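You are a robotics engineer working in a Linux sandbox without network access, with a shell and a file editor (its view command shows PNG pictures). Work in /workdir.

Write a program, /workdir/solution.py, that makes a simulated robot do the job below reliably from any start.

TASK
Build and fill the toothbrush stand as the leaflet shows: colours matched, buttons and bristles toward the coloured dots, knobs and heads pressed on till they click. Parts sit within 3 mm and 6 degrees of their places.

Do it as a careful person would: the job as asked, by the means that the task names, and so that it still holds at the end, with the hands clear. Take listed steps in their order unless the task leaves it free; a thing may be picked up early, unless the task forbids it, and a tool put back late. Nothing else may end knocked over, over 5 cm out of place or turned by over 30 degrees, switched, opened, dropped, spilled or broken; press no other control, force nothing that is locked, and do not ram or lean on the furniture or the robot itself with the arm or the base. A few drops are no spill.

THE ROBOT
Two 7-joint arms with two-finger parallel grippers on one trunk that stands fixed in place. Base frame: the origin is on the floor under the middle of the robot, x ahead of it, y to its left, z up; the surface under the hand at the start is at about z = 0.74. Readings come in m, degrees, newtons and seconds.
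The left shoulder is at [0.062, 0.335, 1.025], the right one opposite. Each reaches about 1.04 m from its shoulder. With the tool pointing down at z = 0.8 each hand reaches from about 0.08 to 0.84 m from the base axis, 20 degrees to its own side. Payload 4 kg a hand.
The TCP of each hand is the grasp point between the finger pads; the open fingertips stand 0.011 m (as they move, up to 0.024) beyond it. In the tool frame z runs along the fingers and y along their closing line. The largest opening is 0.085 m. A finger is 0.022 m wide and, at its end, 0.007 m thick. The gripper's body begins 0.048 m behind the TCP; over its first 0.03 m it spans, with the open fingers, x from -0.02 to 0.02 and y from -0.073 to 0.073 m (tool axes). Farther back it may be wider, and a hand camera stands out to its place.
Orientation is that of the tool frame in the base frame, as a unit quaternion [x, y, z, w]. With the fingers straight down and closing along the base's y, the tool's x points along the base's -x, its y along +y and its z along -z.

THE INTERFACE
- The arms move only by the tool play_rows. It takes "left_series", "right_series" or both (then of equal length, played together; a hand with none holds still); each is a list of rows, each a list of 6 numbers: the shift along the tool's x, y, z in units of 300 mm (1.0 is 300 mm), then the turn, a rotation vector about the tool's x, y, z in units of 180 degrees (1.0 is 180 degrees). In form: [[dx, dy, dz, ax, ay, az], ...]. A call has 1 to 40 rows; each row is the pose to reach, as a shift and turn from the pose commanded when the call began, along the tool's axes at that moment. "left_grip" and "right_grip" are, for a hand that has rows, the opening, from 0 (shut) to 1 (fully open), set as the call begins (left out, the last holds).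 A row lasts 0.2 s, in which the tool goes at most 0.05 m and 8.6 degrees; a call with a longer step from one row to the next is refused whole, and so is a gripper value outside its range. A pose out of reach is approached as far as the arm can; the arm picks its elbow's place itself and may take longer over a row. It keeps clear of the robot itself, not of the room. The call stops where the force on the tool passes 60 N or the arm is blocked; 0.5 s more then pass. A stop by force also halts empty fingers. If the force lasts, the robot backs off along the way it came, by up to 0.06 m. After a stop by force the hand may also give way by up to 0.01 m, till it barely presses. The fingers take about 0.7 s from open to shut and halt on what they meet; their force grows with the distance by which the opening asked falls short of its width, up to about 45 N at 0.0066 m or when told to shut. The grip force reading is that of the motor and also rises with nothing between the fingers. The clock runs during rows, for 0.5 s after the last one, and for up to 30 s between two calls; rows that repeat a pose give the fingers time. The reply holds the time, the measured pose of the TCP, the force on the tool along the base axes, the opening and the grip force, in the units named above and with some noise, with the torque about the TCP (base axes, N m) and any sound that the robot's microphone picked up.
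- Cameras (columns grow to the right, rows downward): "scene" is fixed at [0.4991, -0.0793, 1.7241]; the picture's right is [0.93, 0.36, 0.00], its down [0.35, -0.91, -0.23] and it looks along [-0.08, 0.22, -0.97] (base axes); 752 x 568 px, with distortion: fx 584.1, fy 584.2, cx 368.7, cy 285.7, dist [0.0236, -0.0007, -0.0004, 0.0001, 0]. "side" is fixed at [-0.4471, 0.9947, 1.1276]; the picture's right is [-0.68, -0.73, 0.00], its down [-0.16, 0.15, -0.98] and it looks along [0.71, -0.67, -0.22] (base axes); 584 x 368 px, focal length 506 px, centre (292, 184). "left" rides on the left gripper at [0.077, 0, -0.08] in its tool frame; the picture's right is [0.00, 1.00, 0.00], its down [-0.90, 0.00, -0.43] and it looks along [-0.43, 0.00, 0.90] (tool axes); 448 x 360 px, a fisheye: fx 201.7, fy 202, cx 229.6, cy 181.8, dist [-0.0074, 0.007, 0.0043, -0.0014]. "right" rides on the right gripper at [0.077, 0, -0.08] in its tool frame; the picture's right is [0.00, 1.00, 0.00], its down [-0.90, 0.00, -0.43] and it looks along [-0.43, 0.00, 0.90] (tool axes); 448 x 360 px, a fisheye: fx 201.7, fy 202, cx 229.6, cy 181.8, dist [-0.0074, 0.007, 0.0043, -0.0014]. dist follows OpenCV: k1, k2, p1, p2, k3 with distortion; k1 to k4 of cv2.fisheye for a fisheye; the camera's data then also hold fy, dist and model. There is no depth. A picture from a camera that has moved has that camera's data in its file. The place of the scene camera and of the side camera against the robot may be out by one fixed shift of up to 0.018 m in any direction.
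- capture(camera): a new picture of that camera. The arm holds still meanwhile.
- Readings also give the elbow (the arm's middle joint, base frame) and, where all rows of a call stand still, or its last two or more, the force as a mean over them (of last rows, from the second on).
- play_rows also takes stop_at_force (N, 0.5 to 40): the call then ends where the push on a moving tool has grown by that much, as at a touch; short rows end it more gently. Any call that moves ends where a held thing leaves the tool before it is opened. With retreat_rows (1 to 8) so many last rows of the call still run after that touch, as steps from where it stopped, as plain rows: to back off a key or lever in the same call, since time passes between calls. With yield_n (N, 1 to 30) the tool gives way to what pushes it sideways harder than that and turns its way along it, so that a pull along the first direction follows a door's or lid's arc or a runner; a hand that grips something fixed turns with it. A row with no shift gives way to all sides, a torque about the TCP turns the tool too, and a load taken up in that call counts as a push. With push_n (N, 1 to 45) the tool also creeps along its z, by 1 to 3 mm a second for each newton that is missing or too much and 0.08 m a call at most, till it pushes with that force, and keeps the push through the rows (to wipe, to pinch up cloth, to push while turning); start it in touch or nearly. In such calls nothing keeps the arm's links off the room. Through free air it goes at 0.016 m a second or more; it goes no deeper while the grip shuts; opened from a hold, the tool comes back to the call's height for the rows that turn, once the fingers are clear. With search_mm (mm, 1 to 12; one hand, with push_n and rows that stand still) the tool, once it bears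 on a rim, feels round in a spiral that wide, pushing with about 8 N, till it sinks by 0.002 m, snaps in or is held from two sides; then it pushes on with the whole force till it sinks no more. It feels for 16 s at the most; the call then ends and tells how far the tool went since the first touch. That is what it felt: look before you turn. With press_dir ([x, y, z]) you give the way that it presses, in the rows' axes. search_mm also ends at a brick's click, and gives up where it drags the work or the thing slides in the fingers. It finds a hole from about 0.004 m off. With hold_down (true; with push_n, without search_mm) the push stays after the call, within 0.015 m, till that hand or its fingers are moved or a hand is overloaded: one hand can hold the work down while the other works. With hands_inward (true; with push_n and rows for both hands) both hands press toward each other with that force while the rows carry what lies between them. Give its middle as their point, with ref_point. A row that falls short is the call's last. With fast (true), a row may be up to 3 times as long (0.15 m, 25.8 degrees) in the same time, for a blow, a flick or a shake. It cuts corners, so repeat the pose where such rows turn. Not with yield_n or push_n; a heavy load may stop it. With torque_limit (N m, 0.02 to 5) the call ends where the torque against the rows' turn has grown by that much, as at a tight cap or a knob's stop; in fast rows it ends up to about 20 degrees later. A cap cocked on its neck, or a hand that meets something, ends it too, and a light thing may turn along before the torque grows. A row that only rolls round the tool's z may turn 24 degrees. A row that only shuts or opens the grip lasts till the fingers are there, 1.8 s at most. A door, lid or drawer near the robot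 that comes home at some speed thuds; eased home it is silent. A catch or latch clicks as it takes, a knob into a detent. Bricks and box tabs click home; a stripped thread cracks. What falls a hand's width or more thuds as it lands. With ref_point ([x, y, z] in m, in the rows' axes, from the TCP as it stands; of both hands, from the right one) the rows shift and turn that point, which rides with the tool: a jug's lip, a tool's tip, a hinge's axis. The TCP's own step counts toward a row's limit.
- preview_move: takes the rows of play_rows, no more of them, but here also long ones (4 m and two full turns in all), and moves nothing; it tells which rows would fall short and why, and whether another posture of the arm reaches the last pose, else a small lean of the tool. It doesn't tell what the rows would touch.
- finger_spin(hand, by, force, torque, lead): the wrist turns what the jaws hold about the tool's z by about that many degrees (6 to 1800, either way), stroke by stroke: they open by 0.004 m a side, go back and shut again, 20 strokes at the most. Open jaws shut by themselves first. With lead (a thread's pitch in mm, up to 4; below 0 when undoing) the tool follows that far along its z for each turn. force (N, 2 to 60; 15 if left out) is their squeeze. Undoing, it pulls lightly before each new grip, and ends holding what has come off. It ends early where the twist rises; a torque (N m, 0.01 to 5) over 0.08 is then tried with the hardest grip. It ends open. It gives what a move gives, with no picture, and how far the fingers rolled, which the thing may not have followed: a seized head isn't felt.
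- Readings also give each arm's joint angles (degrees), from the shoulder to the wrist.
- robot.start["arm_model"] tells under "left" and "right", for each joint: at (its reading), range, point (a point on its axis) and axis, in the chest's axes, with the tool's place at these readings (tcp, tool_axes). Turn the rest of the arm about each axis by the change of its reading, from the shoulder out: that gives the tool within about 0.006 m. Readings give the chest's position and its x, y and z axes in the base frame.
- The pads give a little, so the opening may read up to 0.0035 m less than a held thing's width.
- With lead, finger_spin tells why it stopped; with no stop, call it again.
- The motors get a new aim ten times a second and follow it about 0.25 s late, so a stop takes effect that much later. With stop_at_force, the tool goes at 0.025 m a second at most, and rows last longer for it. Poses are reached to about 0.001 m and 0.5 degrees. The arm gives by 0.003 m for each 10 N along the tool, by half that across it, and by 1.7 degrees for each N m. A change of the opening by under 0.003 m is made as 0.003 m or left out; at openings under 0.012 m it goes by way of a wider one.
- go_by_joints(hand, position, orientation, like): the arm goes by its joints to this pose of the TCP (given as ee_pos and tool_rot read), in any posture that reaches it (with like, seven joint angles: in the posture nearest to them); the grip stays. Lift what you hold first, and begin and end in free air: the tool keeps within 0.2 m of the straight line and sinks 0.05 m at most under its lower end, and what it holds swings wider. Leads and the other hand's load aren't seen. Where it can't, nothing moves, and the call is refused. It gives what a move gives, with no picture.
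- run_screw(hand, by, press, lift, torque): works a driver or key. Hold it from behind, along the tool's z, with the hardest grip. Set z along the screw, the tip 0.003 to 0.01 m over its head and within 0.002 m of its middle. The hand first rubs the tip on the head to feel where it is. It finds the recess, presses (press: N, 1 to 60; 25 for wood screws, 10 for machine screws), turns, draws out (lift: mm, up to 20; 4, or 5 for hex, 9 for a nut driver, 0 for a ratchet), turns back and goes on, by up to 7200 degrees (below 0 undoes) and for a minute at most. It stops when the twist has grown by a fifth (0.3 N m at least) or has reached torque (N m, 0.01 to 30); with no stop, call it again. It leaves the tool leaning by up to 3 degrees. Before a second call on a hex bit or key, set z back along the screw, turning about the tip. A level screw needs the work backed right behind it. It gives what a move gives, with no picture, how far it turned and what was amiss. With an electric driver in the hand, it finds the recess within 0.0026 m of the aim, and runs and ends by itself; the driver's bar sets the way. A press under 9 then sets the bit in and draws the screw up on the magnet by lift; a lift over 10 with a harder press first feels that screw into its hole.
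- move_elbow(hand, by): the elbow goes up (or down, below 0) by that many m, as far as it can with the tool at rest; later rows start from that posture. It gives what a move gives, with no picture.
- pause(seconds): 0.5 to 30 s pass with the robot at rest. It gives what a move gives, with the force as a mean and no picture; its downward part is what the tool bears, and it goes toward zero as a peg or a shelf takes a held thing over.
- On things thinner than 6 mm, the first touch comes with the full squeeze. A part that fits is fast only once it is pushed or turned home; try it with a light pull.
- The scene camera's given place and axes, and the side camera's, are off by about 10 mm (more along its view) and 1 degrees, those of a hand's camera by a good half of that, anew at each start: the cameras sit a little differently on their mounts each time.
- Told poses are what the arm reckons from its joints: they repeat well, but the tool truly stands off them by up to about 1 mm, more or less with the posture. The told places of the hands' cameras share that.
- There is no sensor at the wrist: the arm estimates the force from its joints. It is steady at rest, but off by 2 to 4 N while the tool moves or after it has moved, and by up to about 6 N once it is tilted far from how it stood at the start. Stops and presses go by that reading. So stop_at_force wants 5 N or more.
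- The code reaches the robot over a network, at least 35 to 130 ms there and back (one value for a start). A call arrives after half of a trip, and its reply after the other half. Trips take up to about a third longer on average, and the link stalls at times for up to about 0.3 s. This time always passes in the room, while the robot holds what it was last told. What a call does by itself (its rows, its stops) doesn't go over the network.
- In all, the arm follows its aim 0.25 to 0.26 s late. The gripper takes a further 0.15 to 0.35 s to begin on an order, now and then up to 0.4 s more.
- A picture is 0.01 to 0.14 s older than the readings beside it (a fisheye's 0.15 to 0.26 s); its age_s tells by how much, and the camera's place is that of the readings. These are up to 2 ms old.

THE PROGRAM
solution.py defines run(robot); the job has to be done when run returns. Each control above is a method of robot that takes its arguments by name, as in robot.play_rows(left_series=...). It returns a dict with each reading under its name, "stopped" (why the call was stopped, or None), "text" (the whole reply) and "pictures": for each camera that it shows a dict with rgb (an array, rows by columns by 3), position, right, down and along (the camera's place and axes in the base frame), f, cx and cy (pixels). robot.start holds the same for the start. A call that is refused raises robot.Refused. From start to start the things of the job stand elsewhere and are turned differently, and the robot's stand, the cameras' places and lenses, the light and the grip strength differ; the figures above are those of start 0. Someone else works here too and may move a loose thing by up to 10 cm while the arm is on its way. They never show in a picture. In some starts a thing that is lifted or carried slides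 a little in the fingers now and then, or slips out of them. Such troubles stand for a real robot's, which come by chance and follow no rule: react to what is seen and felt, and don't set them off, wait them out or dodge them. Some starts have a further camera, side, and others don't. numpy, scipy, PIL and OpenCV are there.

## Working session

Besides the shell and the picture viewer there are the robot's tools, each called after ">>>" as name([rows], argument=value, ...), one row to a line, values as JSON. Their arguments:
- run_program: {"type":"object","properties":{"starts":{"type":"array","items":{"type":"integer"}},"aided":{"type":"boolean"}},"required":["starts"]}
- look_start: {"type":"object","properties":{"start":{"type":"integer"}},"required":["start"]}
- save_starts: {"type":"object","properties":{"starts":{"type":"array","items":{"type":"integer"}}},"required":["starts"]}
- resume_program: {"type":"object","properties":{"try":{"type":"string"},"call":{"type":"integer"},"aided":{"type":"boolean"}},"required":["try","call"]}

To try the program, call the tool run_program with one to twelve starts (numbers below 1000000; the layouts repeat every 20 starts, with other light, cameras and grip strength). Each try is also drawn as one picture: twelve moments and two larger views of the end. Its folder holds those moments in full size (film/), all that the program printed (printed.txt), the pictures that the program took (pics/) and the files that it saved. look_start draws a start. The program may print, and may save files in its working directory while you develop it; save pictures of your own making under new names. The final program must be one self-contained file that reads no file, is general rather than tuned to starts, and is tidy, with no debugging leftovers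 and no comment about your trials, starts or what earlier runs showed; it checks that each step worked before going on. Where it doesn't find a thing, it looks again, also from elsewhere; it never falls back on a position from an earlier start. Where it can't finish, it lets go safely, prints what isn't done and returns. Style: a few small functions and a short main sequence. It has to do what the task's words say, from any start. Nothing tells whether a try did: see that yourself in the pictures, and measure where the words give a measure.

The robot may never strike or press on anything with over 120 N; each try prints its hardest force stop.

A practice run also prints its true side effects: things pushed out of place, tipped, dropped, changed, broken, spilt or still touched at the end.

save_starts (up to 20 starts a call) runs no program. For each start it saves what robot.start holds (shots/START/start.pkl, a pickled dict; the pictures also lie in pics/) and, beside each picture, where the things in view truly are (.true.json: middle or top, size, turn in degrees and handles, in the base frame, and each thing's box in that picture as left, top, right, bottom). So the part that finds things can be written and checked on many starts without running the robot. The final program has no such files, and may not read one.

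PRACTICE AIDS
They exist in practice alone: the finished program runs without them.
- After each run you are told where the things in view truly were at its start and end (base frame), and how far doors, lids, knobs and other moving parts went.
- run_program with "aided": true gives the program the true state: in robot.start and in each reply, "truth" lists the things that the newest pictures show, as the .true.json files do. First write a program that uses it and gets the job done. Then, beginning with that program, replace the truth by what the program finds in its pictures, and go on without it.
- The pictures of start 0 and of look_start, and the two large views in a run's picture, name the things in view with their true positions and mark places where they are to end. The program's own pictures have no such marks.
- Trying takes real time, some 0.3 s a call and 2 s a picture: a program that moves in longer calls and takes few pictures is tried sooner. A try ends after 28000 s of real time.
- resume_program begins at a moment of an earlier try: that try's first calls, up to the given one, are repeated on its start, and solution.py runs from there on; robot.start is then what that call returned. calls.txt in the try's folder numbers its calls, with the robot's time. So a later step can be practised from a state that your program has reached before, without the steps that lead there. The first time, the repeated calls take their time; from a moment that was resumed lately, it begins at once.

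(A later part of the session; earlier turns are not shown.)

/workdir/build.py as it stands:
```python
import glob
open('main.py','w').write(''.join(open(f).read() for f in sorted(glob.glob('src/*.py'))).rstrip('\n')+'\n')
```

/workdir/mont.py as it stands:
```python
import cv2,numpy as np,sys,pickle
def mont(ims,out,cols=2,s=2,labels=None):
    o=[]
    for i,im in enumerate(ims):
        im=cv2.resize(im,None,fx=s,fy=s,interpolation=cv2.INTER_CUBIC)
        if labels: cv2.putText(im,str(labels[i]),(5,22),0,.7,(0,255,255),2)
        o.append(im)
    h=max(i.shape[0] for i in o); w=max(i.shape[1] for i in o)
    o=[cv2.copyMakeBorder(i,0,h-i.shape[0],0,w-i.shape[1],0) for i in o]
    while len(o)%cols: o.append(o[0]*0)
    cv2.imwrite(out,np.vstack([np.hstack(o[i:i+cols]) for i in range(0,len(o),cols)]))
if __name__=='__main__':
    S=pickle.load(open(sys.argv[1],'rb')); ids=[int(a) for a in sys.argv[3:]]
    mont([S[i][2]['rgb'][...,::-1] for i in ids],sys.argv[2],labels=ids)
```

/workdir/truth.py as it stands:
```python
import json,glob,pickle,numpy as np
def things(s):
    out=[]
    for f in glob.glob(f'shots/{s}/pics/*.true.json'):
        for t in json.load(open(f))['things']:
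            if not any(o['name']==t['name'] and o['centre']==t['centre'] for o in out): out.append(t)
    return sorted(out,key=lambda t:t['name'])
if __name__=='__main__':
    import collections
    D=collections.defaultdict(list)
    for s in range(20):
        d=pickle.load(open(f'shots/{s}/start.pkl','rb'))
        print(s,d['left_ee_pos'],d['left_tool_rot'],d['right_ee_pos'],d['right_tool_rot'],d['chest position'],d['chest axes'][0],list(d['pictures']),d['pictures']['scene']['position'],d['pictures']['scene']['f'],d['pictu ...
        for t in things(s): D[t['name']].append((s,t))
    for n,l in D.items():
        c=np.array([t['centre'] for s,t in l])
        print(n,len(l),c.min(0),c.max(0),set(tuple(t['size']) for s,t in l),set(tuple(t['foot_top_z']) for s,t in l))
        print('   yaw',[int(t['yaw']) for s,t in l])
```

```bash
cd /workdir; cat > src/a_head.py <<'E'
"""Build and fill the toothbrush stand, guided by the two hand cameras."""
import itertools
from collections import namedtuple

import cv2
import numpy as np
from numpy.linalg import inv, norm
from scipy.optimize import least_squares
from scipy.spatial import cKDTree
from scipy.spatial.transform import Rotation

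MM = 1e-3
TABLE = 0.74
UP = np.array([0.0, 0.0, 1.0])
COLOURS = ("red", "green", "blue", "purple")
# Middle and half width of each hue in degrees, and its least saturation.
HUES = {"red": (2, 20, 0.3), "wood": (36, 13, 0.2), "yellow": (52, 9, 0.45), "green": (118, 42, 0.2),
        "teal": (178, 25, 0.25), "blue": (222, 22, 0.25), "purple": (270, 28, 0.2)}


class Trouble(Exception):
    """A step did not work."""


# ------------------------------------------------------------------ geometry
# A pose is a 4 x 4 matrix. Angles are in degrees.

def wrap(angle, period=360):
    return (angle + period / 2) % period - period / 2


def unit(v):
    return v / (norm(v, axis=-1, keepdims=True) + 1e-12)


def bearing(v):
    return np.degrees(np.arctan2(v[1], v[0]))


def rigid(position, rotation):
    pose = np.eye(4)
    pose[:3, :3], pose[:3, 3] = rotation.as_matrix(), position
    return pose


def upright(position=(0, 0, 0), yaw=0):
    return rigid(position, Rotation.from_euler("z", yaw, degrees=True))


def raised(pose, by):
    return upright(by * UP) @ pose


def nudged(pose, x, pivot):
    """The pose after a shift x[:3] and a turn x[3:] in the axes of the pivot."""
    return pivot @ rigid(x[:3], Rotation.from_rotvec(x[3:], degrees=True)) @ inv(pivot) @ pose


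def apply(pose, points):
    return points @ pose[:3, :3].T + pose[:3, 3]


def spot_of(pose):
    return pose[:3, 3]


def yaw_of(pose):
    return bearing(pose[:3, 0])


def grid(middle, half, step):
    x, y = (np.linspace(-h, h, round(2 * h / step) + 1) for h in np.broadcast_to(half, 2))
    return np.stack(np.broadcast_arrays(x[:, None], y, 0.0), -1).reshape(-1, 3) + middle


E
cat > src/b_view.py <<'E'
# ------------------------------------------------------------------ pictures

class View:
    """A hand camera's picture, with the pose of the camera and of the fingers."""

    def __init__(self, picture, mount, gains, hand, opening):
        self.rgb = picture["rgb"].astype(np.float32) * gains.astype(np.float32)
        axes = np.array([picture[k] for k in ("right", "down", "along")]).T
        self.told = rigid(picture["position"], Rotation.from_matrix(axes))
        self.focal = np.array([picture["f"], picture["fy"]], np.float32)
        self.centre = np.array([picture["cx"], picture["cy"]], np.float32)
        self.dist = np.array([*picture["dist"][::-1], 1], np.float32)
        self.hand, self.opening = hand, opening
        self.maps = {}
        self.remount(mount)

    def remount(self, mount):
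        """Correct the camera's told pose by a shift and a turn in its own axes."""
        pose = nudged(self.told, mount, self.told)
        self.eye, self.axes = spot_of(pose), pose[:3, :3]

    def project(self, points):
        q = (points - self.eye.astype(points.dtype)) @ self.axes.astype(points.dtype)
        off = np.hypot(q[..., 0], q[..., 1]) + 1e-9
        angle = np.arctan2(off, q[..., 2])
        return q[..., :2] * (angle * np.polyval(self.dist, angle * angle) / off)[..., None] * self.focal + self.centre

    def shows(self, pixels):
        """Which pixels lie inside the lens's circle and clear of the fingers."""
        gap = self.opening / 2
        corners = [(0.011, 0, finger_length(self.opening)), (-0.011, -gap, 0.02), (-0.011, gap, 0.02)]
        tip, left, right = self.project(apply(self.hand, np.array(corners)))
        u, v = pixels[..., 0], pixels[..., 1]
        free = (v < tip[1] - 3) | ((u > left[0] + 2) & (u < right[0] - 2) & (v < 300))
        return free & (v > 3) & (np.hypot(u - self.centre[0], v - self.centre[1]) < 1.04 * self.focal[0])

    def map(self, name):
        """How strongly each pixel has a colour; for "white" only differences count."""
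        if name not in self.maps:
            smooth = cv2.GaussianBlur(self.rgb, (0, 0), 0.6) + 4
            hue, saturation, _ = cv2.split(cv2.cvtColor(smooth, cv2.COLOR_RGB2HSV))
            if name == "white":
                self.maps[name] = 2.2 * np.log(np.maximum(smooth.min(2), 45)) - 3 * np.maximum(saturation, 0.12)
            else:
                middle, width, least = HUES[name]
                self.maps[name] = (np.clip(3 * (1 - abs(wrap(hue - middle)) / width), 0, 1)
                                   * np.clip(2 * saturation / least - 1, 0, 1))
        return self.maps[name]


def sample(image, pixels, how=cv2.INTER_LINEAR):
    return cv2.remap(image, pixels.astype(np.float32), None, how, borderMode=cv2.BORDER_REPLICATE)


def white_balance(picture):
    """Channel gains that make the table grey."""
    pixels = picture["rgb"][20:200, 100:350].reshape(-1, 3).astype(float)
    grey = np.median(pixels[(np.ptp(pixels, axis=1) < 0.25 * pixels.max(1)) & (pixels.max(1) > 40)], axis=0)
    return grey.mean() / grey


def finger_length(opening):
    """How far the fingertips stand beyond the TCP."""
    return np.interp(opening, [0.02, 0.038, 0.055, 0.07, 0.085], [0.024, 0.023, 0.0205, 0.0165, 0.011])


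# Rough search. A probe is a colour, a point that has it and a point nearby that has not, in mm.

def contrast(view, probes, spots, yaw):
    """How well the probes fit at each spot, and what share of them the picture shows.

    Their x axis has the given yaw or, without one, points away from the camera.
    """
    ahead = unit((spots - view.eye) * [1, 1, 0]) if yaw is None else np.tile(upright(yaw=yaw)[:3, 0], (len(spots), 1))
    frames = np.stack([ahead, np.cross(UP, ahead), np.broadcast_to(UP, ahead.shape)], 1).astype(np.float32)
    score, seen = 0, 0
    for colour in sorted({probe[0] for probe in probes}):
        pairs = np.array([probe[1:] for probe in probes if probe[0] == colour], np.float32) * MM
        inner, outer = (view.project(spots.astype(np.float32)[:, None] + pairs[:, k] @ frames) for k in (0, 1))
        shown = view.shows(inner) & view.shows(outer)
        step = sample(view.map(colour), inner) - sample(view.map(colour), outer)
        score, seen = score + (np.clip(step, -0.5, 1) * shown).sum(1), seen + shown.sum(1)
    return score / len(probes), seen / len(probes)


def rate(views, probes, spots, yaw=None):
    """The probes' mean fit at each spot, over the pictures that show it."""
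    chunks = np.array_split(spots, len(spots) // 8000 + 1)
    score, seen = np.hstack([np.sum([contrast(v, probes, chunk, yaw) for v in views], 0) for chunk in chunks])
    return score / (np.maximum(seen, 0.8) + 0.1 * (len(views) - 1))


def peaks(spots, scores, count, apart):
    """The best spots and their scores, best first."""
    scores, found = scores.copy(), []
    for _ in range(count):
        best = scores.argmax()
        found.append((spots[best], scores[best]))
        scores[norm(spots - spots[best], axis=1) < apart] = -1
    return found


def disc_probes(colour, inner, outer, height, count=8):
    return [(colour, (inner * np.cos(a), inner * np.sin(a), height), (outer * np.cos(a), outer * np.sin(a), height))
            for a in np.arange(count) * 2 * np.pi / count]


def rod_probes(colour, inner, outer, *heights):
    return [(colour, (0, side * inner, h), (0, side * outer, h)) for h in heights for side in (-1, 1)]


def end_probes(colour, inner, outer, height):
    """Probes across the far rim of a top or, with radii below zero, the near rim of a foot."""
    return [(colour, (x * inner, y * inner, height), (x * outer, y * outer, height))
            for x, y in ((0.8, -0.6), (1, 0), (0.8, 0.6))]


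# Fine fit. An outline is an array of rows (point, tangent), in mm.

def ring(radius, height, middle=(0, 0), facing=0, span=360, count=24):
    a = np.radians(facing + span * ((np.arange(count) + 0.5) / count - 0.5))
    c, s = np.cos(a), np.sin(a)
    return np.column_stack([middle[0] + radius * c, middle[1] + radius * s, height + 0 * a, -s, c, 0 * a])


def arc(eye, radius, height, count=8):
    """The half of a ring toward the eye or, with a radius below zero, away from it."""
    return ring(radius, height, facing=bearing(eye), span=140, count=count)


def badge(x, height, radius, facing=0, span=360, count=10):
    """A ring that stands upright across the x axis."""
    return ring(radius, x, (0, height), facing, span, count)[:, [2, 0, 1, 5, 3, 4]]


def line(start, end, count=8):
    start, end = np.array(start, float), np.array(end, float)
    share = np.linspace(0.12, 0.88, count)[:, None]
    return np.hstack([start + share * (end - start), np.tile(unit(end - start), (count, 1))])


def rectangle(half_x, half_y, height, count=6):
    corners = [(x * half_x, y * half_y, height) for x, y in ((1, 1), (-1, 1), (-1, -1), (1, -1))]
    return np.vstack([line(corners[k - 1], corners[k], count) for k in range(4)])


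def flanks(eye, *profile):
    """The two sides of a round shaft with this profile of (radius, height) pairs, as seen from eye."""
    rows = []
    for low, high in zip(profile, profile[1:]):
        spread = np.degrees(np.arccos(min(1, low[0] / np.hypot(*eye[:2]))))
        for side in (upright(yaw=bearing(eye) + a) for a in (-spread, spread)):
            rows.append(line(*(apply(side, np.array([r, 0, h])) for r, h in (low, high)), 4))
    return np.vstack(rows)


def posed(outline, pose):
    return apply(pose, outline[:, :3] * MM), outline[:, 3:] @ pose[:3, :3].T


def find_edges(view, points, tangents, reach):
    """For each point the nearest strong edge across the tangent: its pixel, normal, weight and visibility."""
    pixels = view.project(points)
    normals = unit(view.project(points + 1e-4 * tangents) - pixels) @ [[0, 1], [-1, 0]]
    steps = np.arange(-reach - 1, reach + 1.01, 0.25)
    profile = sample(view.rgb, pixels[:, None] + steps[:, None] * normals[:, None], cv2.INTER_CUBIC)
    slope = norm(profile[:, 6:] - profile[:, :-6], axis=2) / (profile.mean((1, 2))[:, None] + 40)
    before, here, after = slope[:, :-2], slope[:, 1:-1], slope[:, 2:]
    steps = steps[4:-4]
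    merit = here * (here >= before) * (here >= after) * np.exp(-0.5 * (steps / reach) ** 2)
    best = np.arange(len(points)), merit.argmax(1)
    shift = steps[best[1]] + 0.125 * (before[best] - after[best]) / (before[best] - 2 * here[best] + after[best] - 1e-9)
    weights = np.clip(merit[best] / 0.15 - 0.3, 0, 1)
    return pixels + np.clip(shift, -reach, reach)[:, None] * normals, normals, weights, view.shows(pixels)


def fit_edges(views, model, guess, spread, reaches=(3, 2, 1.5)):
    """Move a model onto the pictures' edges. model(view, x) gives points and tangents.

    spread tells how far each parameter may be from its guess. Returns the parameters and the
    share of the visible outline that then lies on an edge.
    """
    guess, spread = np.array(guess, float), np.array(spread, float)
    x = guess

    def misses(x):
        return np.concatenate([((v.project(model(v, x)[0]) - pixels) * normals).sum(1)
                               for v, (pixels, normals, _, _) in zip(views, found)])

    for reach in reaches:
        found = [find_edges(v, *model(v, x), reach) for v in views]
        weights, shown = (np.concatenate([f[k] for f in found]) for k in (2, 3))
        x = least_squares(lambda x: np.r_[misses(x) * weights * shown, 0.5 * (x - guess) / spread], x,
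                          loss="cauchy", f_scale=0.3 * reach, x_scale=spread, max_nfev=8).x
    return x, ((abs(misses(x)) < 0.9) * weights * shown).sum() / max(shown.sum(), 0.4 * len(shown))


def fit_pose(views, outline, guess, spread, pivot=None, reaches=(3, 2, 1.5)):
    """Fit the pose of outline(eye); spread is in mm and degrees, in the axes of the pivot."""
    pivot = guess if pivot is None else pivot
    lines = {view: outline(apply(inv(guess), view.eye) / MM) for view in views}
    x, support = fit_edges(views, lambda view, x: posed(lines[view], nudged(guess, x, pivot)), np.zeros(6),
                           np.multiply(spread, [MM, MM, MM, 1, 1, 1]), reaches)
    return nudged(guess, x, pivot), support


def agreement(view, outline, pose):
    """How well an outline lies on a picture's edges as it is."""
    points, tangents = posed(outline, pose)
    pixels, _, weights, shown = find_edges(view, points, tangents, 2)
    return np.mean(weights * shown * np.exp(-0.5 * norm(pixels - view.project(points), axis=1) ** 2))


E
cat > src/c_base.py <<'E'
# ------------------------------------------------------------------ the base and the leaflet
# The base's frame, in mm: origin in the middle of its top, x toward the back, y along it.

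BASE_HEIGHT = 0.018
STATIONS = (-78, -26, 26, 78)
POST_SITES = (128, -128)
FRONT_X, DOT_X, BACK_X = -30.6, 8, 36
FRONT_POCKETS = {"beaker": (85, 26.25), "timer": (-80, 15.9), "tube": (0, 15.1)}
BACK_POCKETS = np.vstack([ring(19.9, 0, (BACK_X, y)) for y in STATIONS])
BASE_MARKS = np.vstack([ring(5.6, 0.9, (DOT_X, y), count=16) for y in STATIONS]
                       + [ring(r, 0, (FRONT_X, y)) for y, r in FRONT_POCKETS.values()])


def row_of_four(choices):
    """Of four lists of peaks, one spot from each such that they form the best row of the stand's pitch."""
    def misfit(row):
        spots = np.array([spot for spot, _ in row])
        spots = spots[np.argsort(spots[:, np.ptp(spots, axis=0).argmax()])]
        ideal = spots.mean(0) + np.outer(STATIONS, unit(spots[-1] - spots[0])) * MM
        return norm(spots - ideal, axis=1).max() + 0.01 * (0.5 - min(0.5, *(score for _, score in row)))

    row = min(choices, key=misfit)
    if misfit(row) > 0.009 or min(score for _, score in row) < 0.15:
        return None
    return np.array([spot for spot, _ in row])


def row_pose(spots):
    """A pose in the middle of a row of spots, with its y along them and toward the left."""
    along = np.linalg.svd(spots - spots.mean(0))[2][0]
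    return upright(spots.mean(0), wrap(bearing(along) - 90, 180))


def find_dots(view, middle, half, step):
    """The places of the four coloured dots as one picture shows them, or None."""
    spots = grid([*middle[:2], TABLE + BASE_HEIGHT], half, step)
    wood = rate([view], disc_probes("wood", 9, 0, 0, 6), spots)
    spots, wood = spots[wood > 0.15], wood[wood > 0.15]
    if not len(spots):
        return None
    scores = [np.minimum(wood, rate([view], disc_probes(colour, 3, 9, 0), spots)) for colour in COLOURS]
    return row_of_four(itertools.product(*(peaks(spots, score, 3, 0.015) for score in scores)))


def base_from_dots(dots):
    """The base's pose and each colour's station, from the row of dots."""
    stations = {COLOURS[k]: y for k, y in zip(np.argsort(dots[:, 1]), STATIONS)}
    return row_pose(dots) @ upright([-DOT_X * MM, 0, 0]), stations


def calibrate(views, base, stations):
    """Solve the camera's mount and the base's pose from several pictures of the bare base."""
    def model(view, x, outline):
        view.remount(x[:6])
        return posed(outline, upright(x[6:9], x[9]))

    def misses(x):
        return np.ravel([view.project(model(view, x, dots)[0]) - pixels for view, pixels in seen])

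    dots = np.array([[DOT_X, stations[colour], 0, 0, 0, 0] for colour in COLOURS])
    seen = [(view, find_dots(view, spot_of(base), (0.07, 0.12), 0.001)) for view in views]
    seen = [(view, view.project(spots)) for view, spots in seen if spots is not None]
    if len(seen) < 4:
        raise Trouble("the dots are not seen from enough sides")
    guess = np.r_[np.zeros(6), spot_of(base), yaw_of(base)]
    spread = np.array([0.005] * 3 + [0.6] * 3 + [0.01, 0.01, 0.005, 2])
    x = least_squares(lambda x: np.r_[misses(x), (x - guess) / spread], guess, loss="soft_l1", x_scale=spread).x
    outline = np.vstack([BASE_MARKS, BACK_POCKETS])
    x, support = fit_edges([view for view, _ in seen], lambda view, x: model(view, x, outline), x, spread)
    if support < 0.5:
        raise Trouble("the base does not match its pictures")
    for view in views:
        view.remount(x[:6])
    return x[:6], upright(x[6:9], x[9])


def on_leaflet(share, y):
    """The point of the leaning leaflet at that share of its height, in mm from the middle of its foot."""
    return 159 * share, y, 6 + 256 * share


def find_leaflet(views, base):
    """The pose of the leaflet's foot, or None where none stands behind the base."""
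    probes = [("white", on_leaflet(0.05, y), (-16, y, 0)) for y in np.linspace(-190, 190, 6)]
    probes += [("white", on_leaflet(share, 198 * side), on_leaflet(share, 226 * side))
               for share in (0.1, 0.3, 0.5, 0.7) for side in (-1, 1)]
    spots = grid([*spot_of(base)[:2] + [0.27, 0], TABLE], (0.15, 0.35), 0.01)
    found = [(*peaks(spots, rate(views, probes, spots, yaw), 1, 0)[0], yaw) for yaw in range(-40, 41, 4)]
    spot, score, yaw = max(found, key=lambda f: f[1])
    edges = np.vstack([line(on_leaflet(0, -210), on_leaflet(0, 210), 16)]
                      + [line(on_leaflet(0, y), on_leaflet(0.7, y)) for y in (-210, 210)])
    return fit_pose(views, lambda eye: edges, upright(spot, yaw), (8, 8, 1, 1, 2, 3), reaches=(6, 3))[0] if score > 0.3 else None


E
cat > src/d_parts.py <<'E'
# ------------------------------------------------------------------ the parts
# Each in its own frame, in mm: origin in the middle of its foot, z up, its face toward -x.
#
# steps: its bulk as (radius, height) pairs. rest, rack: the heights of its foot and of its rack at the start.
# pinch, depth: the pads take it at that height, so far beyond the TCP. width: between the pads.
# grips: the hand's yaws that suit it. period: the turn after which it is as good as before.
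# seat: the height of its foot over the base's top. lead: how far above the seat it first meets the stand.
# slack: so near to its seat it is surely on its way in.

Kind = namedtuple("Kind", "steps rest rack pinch depth width grips period seat lead slack")
ANY = range(-180, 180, 15)
KINDS = {
    "cup": Kind([(19, 22)], 0, 0, 17.5, 19, 38, ANY, 15, -10, 10, 5),
    "post": Kind([(14, 82), (6, 104)], 4, 14, 67, 9, 22, (-180, -90, 0, 90), 90, -10, 10, 5),
    "rail": Kind([(147, 10)], 0, 0, 7, 19, 44, (-90, 90), 180, 72, 22, 5),
    "knob": Kind([(13, 21)], 0, 0, 13, 18, 26, ANY, 15, 82, 12, 7),
    "handle": Kind([(13, 118), (11, 133), (8, 141), (2, 158)], 4, 34, 106, 16, 26, range(-40, 41, 10), 360, -5.5, 88, 5),
    "head": Kind([(10, 75)], 9, 8, 68, 4, 13, (0, 180), 360, 134.5, 18, 14.5),
    "beaker": Kind([(28, 72)], 0, 0, 70, 8, 55, ANY, 15, -10, 10, 5),
    "timer": Kind([(15, 80)], 0, 0, 74, -4, 30, ANY, 15, -10, 10, 5),
    "tube": Kind([(20, 110)], 0, 0, 105, -7, 40, (0, 180), 360, -10, 10, 5),
}


class Part:
    def __init__(self, name, colour=None):
        self.name, self.colour, self.kind = name, colour, KINDS[name]
        self.pose = self.site = None
        self.placed = False

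    def __str__(self):
        return f"{self.colour} {self.name}" if self.colour else self.name

    def tops(self):
        """Points on its upper surface."""
        if self.name == "rail":
            return apply(self.pose, grid([0, 0, 10], (22, 145), 10) * MM)
        rings = [ring(r * share, h, count=int(4 + r * share)) for r, h in self.kind.steps for share in (0.4, 1)]
        return posed(np.vstack(rings), self.pose)[0]

    def probes(self):
        colour = self.colour
        return {
            "cup": rod_probes(colour, 14, 24, 3, 19) + end_probes(colour, 14, 24, 22) + end_probes(colour, -14, -24, 0),
            "post": rod_probes("wood", 5, 18, 62, 78) + rod_probes("wood", 0, 13, 100) + end_probes("wood", 0, 12, 102),
            "rail": disc_probes("wood", 18, 9, 10),
            "knob": disc_probes("white", 8, 19, 18),
            "handle": (rod_probes(colour, 7, 18, 45, 65, 85, 105) + rod_probes("white", 5, 14, 137)
                       + [(colour, (-12, y, 124), (0, y, 140)) for y in (-3, 3)]),
            "head": rod_probes(colour, 1, 10, 5, 14, 24) + end_probes(colour, -2, -11, 0) + rod_probes("white", 2, 14, 70),
            "beaker": disc_probes("white", 26, 32, 72, 10) + disc_probes("white", 26, 20, 72, 10),
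            "timer": disc_probes("yellow", 10, 21, 80) + end_probes("yellow", -10, -20, 2),
            "tube": (rod_probes("teal", 8, 19, 8, 30) + end_probes("teal", -9, -19, 1) + rod_probes("white", 0, 27, 70, 95)
                     + [("red", (-13, y, 18), (-9, y, 60)) for y in (-4, 4)]),
        }[self.name]

    def body(self, eye):
        """The outline that does not depend on the way it faces."""
        return np.vstack({
            "cup": lambda: [ring(19, 22), ring(15.6, 22), arc(eye, 18.3, 0)],
            "post": lambda: [ring(4.6, 104, count=12), flanks(eye, (6, 88), (6, 102))],
            "rail": lambda: [ring(14, 10, (0, y), count=16) for y in STATIONS] + [rectangle(22, 145, 10, 10)],
            "knob": lambda: [arc(eye, 13, 0), arc(eye, -11.3, 19, 10), flanks(eye, (13.2, 0), (13.2, 15))],
            "handle": lambda: [flanks(eye, (12.4, 40), (12.5, 80), (12.75, 105), (10.6, 132)), arc(eye, 10.6, 132),
                               arc(eye, -8, 140), flanks(eye, (2.2, 145), (2.2, 157)), arc(eye, -2.2, 157.3, 3)],
            "head": lambda: [flanks(eye, (6.8, 2), (6, 20), (3.4, 45)), arc(eye, 6.8, 0)],
            "beaker": lambda: [ring(27.5, 72), ring(24.3, 72), arc(eye, 24.9, 0), flanks(eye, (24.9, 0), (27, 60))],
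            "timer": lambda: [ring(14.8, 80), arc(eye, 14.8, 68), arc(eye, 14.8, 12.5), arc(eye, 14.8, 0)],
            "tube": lambda: [arc(eye, 13.5, 0, 10), arc(eye, 13, 16, 10), flanks(eye, (13.5, 0), (13.5, 16))],
        }[self.name]())

    def marks(self, eye):
        """The outline that tells the way it faces, as far as it is seen from eye."""
        far = -np.sign(eye[0])
        rows = [np.empty((0, 6))]
        if self.name == "post":
            rows += [rectangle(10.5, 10.5, 82, 4)]
        if self.name == "handle" and abs(wrap(bearing(eye) - 180)) < 65:
            rows += [badge(-13, 114, 5.3, count=12)]
        if self.name == "head":
            rows += [badge(-10.8, 68, 6.3, 90 * -far, 150, 5), badge(4.4, 68, 6.4, 90 * far, 150, 5)]
            lean = unit(eye[1:] - [0, 68]) @ [[0, 6.3], [-6.3, 0]]
            rows += [line((-10.8, y, 68 + z), (4.4, y, 68 + z), 5) for y, z in (lean, -lean)]
        if self.name == "tube":
            rows += [line((1.5 * far, -20, 110), (1.5 * far, 20, 110), 12)]
            rows += [line((0, 20.3 * side, 110), (0, 18 * side, 75), 4) for side in (-1, 1)]
        return np.vstack(rows)

    def outline(self, eye):
        return np.vstack([self.body(eye), self.marks(eye)])


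def face(views, part, pose):
    """The pose turned to where the part's marks best fit the pictures."""
    def merit(turned):
        outlines = [(view, part.marks(apply(inv(turned), view.eye) / MM)) for view in views]
        return sum(agreement(view, outline, turned) for view, outline in outlines if len(outline))

    pose = max((pose @ upright(yaw=yaw) for yaw in range(0, part.kind.period, 4)), key=merit)
    if part.name == "tube":
        view = max(views, key=lambda v: abs(unit(apply(inv(pose), v.eye))[0]) / norm(v.eye - spot_of(pose)))
        if (apply(inv(pose), view.eye)[0] < 0) != shows_label(view, pose):
            pose = pose @ upright(yaw=180)
    return pose


def shows_label(view, pose):
    """Whether the side of the tube that is toward the camera bears print."""
    side = np.sign(apply(inv(pose), view.eye)[0])
    patch = np.array([[(side * (110 - h) / 6, y, h) for y in range(-9, 10)] for h in range(64, 92, 2)]) * MM
    light = sample(view.rgb[..., 0], view.project(apply(pose, patch))).mean(1)
    return np.ptp(light - np.linspace(light[0], light[-1], len(light))) > 0.12 * light.max()


def locate(views, part, spots):
    """The part's pose at the best of these spots, or None where the pictures do not show it there."""
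    scores = rate(views, part.probes(), spots)
    if part.name == "rail":
        holes = row_of_four(itertools.combinations(peaks(spots, scores, 8, 0.03), 4))
        guesses = [] if holes is None else [row_pose(holes)]
    else:
        guesses = [upright(spot) for spot, score in peaks(spots, scores, 2, 0.02) if score > 0.27]
    for pose in guesses:
        nearest = sorted(views, key=lambda view: -contrast(view, part.probes(), spot_of(pose)[None], None)[0][0])[:3]
        nearest = views if part.name == "rail" else nearest
        pose, support = fit_pose(nearest, part.body, pose, (3, 3, 0.1, 0.05, 0.05, 3))
        if part.name in ("post", "handle", "head", "tube"):
            pose, support = fit_pose(nearest, part.outline, face(nearest, part, pose), (2, 2, 0.1, 0.05, 0.05, 5))
        if support > 0.4:
            return pose
    return None


E
cat > off.py <<'E'
import build,importlib,pickle,time,numpy as np,cv2
from main import *
import main
from truth import things
from mont import mont
np.set_printoptions(suppress=True,precision=2,linewidth=200)
def mk(shot,mount=np.zeros(6),gains=None):
    h,r,pic,tag=shot
    return View(pic,mount,white_balance(pic) if gains is None else gains,rigid(r[h+'_ee_pos'],Rotation.from_quat(r[h+'_tool_rot'])),r[h+'_width'])
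def load(run): return pickle.load(open(f'runs/{run}/shots.pkl','rb'))
def truebase(s): return np.array([t for t in things(s%20) if t['name']=='red toothbrush handle'][0]['centre'][:2])-[.5,.355]+[.418,.15]
def draw(v,P,box=None,col=(0,255,255),im=None,n=450,pad=12):
    uv=v.project(P)
    if box is None: c=(uv.max(0)+uv.min(0))/2; r=max(np.ptp(uv,axis=0))/2+pad; box=(c[0]-r,c[1]-r,r*2); 
    s=n/box[2]
    if im is None: im=cv2.warpAffine(np.clip(v.rgb[...,::-1],0,255).astype(np.uint8),np.array([[s,0,-box[0]*s],[0,s,-box[1]*s]]),(n,n),flags=cv2.INTER_CUBIC)
    for p,o in zip(uv,v.shows(uv)): cv2.circle(im,tuple(((p-box[:2])*s*16).astype(int)),20,col if o else (255,0,255),-1,cv2.LINE_AA,4)
    return im
def drawpart(v,part,pose,**k): return draw(v,posed(part.outline(apply(inv(pose),v.eye)/MM),pose)[0],**k)
E
cat > t7.py <<'E'
from off import *
C={}
for s in range(10):
    S=load(f'014_start{s}')
    for h,o in (('left',0),('right',9)):
        t=time.time(); g=white_balance(S[o+3][2]); V=[mk(x,gains=g) for x in S[o:o+9]]
        d=find_dots(V[3],[.48,.03],(.2,.3),.003)
        b,st=base_from_dots(d); t1=time.time()-t
        m,b2=calibrate(V[2:9],b,st); C[s,h]=(m,b2,g)
        print(s,h,list(st)==['purple','red','green','blue'],'m',m[:3]*1e3,m[3:],'base',(spot_of(b2)-[*truebase(s),.758])*1e3,'%.2f  %.1fs %.1fs'%(yaw_of(b2),t1,time.time()-t))
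pickle.dump(C,open('calib.pkl','wb'))
E
python t7.py
```

```text
0 left True m [-4.37  2.85  0.88] [-0.31  0.1   0.4 ] base [-0.25 -0.21  0.12] 0.07  0.1s 0.6s
0 right True m [ 2.04  2.42 -4.05] [-0.05  0.35 -0.05] base [-0.59 -1.25  0.12] -0.01  0.1s 0.6s
1 left True m [-4.66 -2.29  9.6 ] [ 0.04  0.88 -0.93] base [-1.04 -0.13  0.4 ] -0.10  0.1s 0.5s
1 right True m [-3.73  1.48  4.65] [ 0.06  0.51 -0.43] base [-1.17  0.54  1.29] 0.01  0.1s 0.6s
2 left True m [3.73 2.86 9.75] [ 0.14  0.27 -0.21] base [-0.63  0.62  0.65] 0.15  0.1s 0.6s
2 right True m [-2.75 -1.2   4.61] [-0.55 -0.25 -0.16] base [-0.66  1.17  0.08] 0.10  0.1s 0.6s
3 left True m [ 6.77  4.51 -7.23] [-0.31 -0.07  0.32] base [0.41 0.28 0.08] 0.08  0.1s 0.6s
3 right True m [-2.23  2.33 11.02] [-0.08  0.26  0.15] base [ 0.11 -0.21  0.05] 0.13  0.1s 0.5s
4 left True m [-2.9   3.43 10.19] [ 0.28  0.38 -0.53] base [-0.83 -0.63  0.11] -0.04  0.1s 0.5s
4 right True m [-2.91 -4.3  -7.2 ] [-0.34 -0.39 -0.05] base [-1.82  0.02  0.4 ] -0.13  0.1s 0.6s
5 left True m [10.46  1.04  5.28] [-0.35  0.15  0.24] base [0.25 0.43 1.26] 0.09  0.1s 0.6s
5 right True m [ 2.86 -1.69  0.91] [ 0.17  0.51 -0.22] base [ 0.28 -0.03  0.61] -0.03  0.1s 0.5s
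6 left True m [ 5.8  -3.11  3.72] [-0.15  0.04 -0.19] base [0.32 0.9  0.07] 0.12  0.1s 0.5s
6 right True m [ 1.96  6.45 -3.66] [ 0.32  0.37 -0.41] base [-0.2   0.31  1.15] 0.07  0.1s 0.6s
7 left True m [-1.32  2.03  7.67] [ 0.05  0.23 -0.07] base [-0.66 -0.1   0.12] -0.03  0.1s 0.5s
7 right True m [-5.84  2.29  7.04] [-0.17  0.11 -0.63] base [-1.17  0.52  0.79] 0.14  0.1s 0.5s
8 left True m [-0.21 -1.55 -4.47] [-0.1  -0.04 -0.16] base [-1.04  1.42  0.83] 0.25  0.1s 0.5s
8 right True m [ 1.08 -2.89  7.63] [ 0.38 -0.06  0.38] base [-0.53  0.09  0.12] -0.08  0.1s 0.5s
9 left True m [ 4.13  4.74 10.5 ] [-0.56  0.25  0.11] base [-0.62  0.57  0.52] 0.07  0.1s 0.6s
9 right True m [1.29 2.27 9.4 ] [-0.19  0.02 -0.27] base [-0.83  0.22  1.18] -0.06  0.1s 0.6s
```

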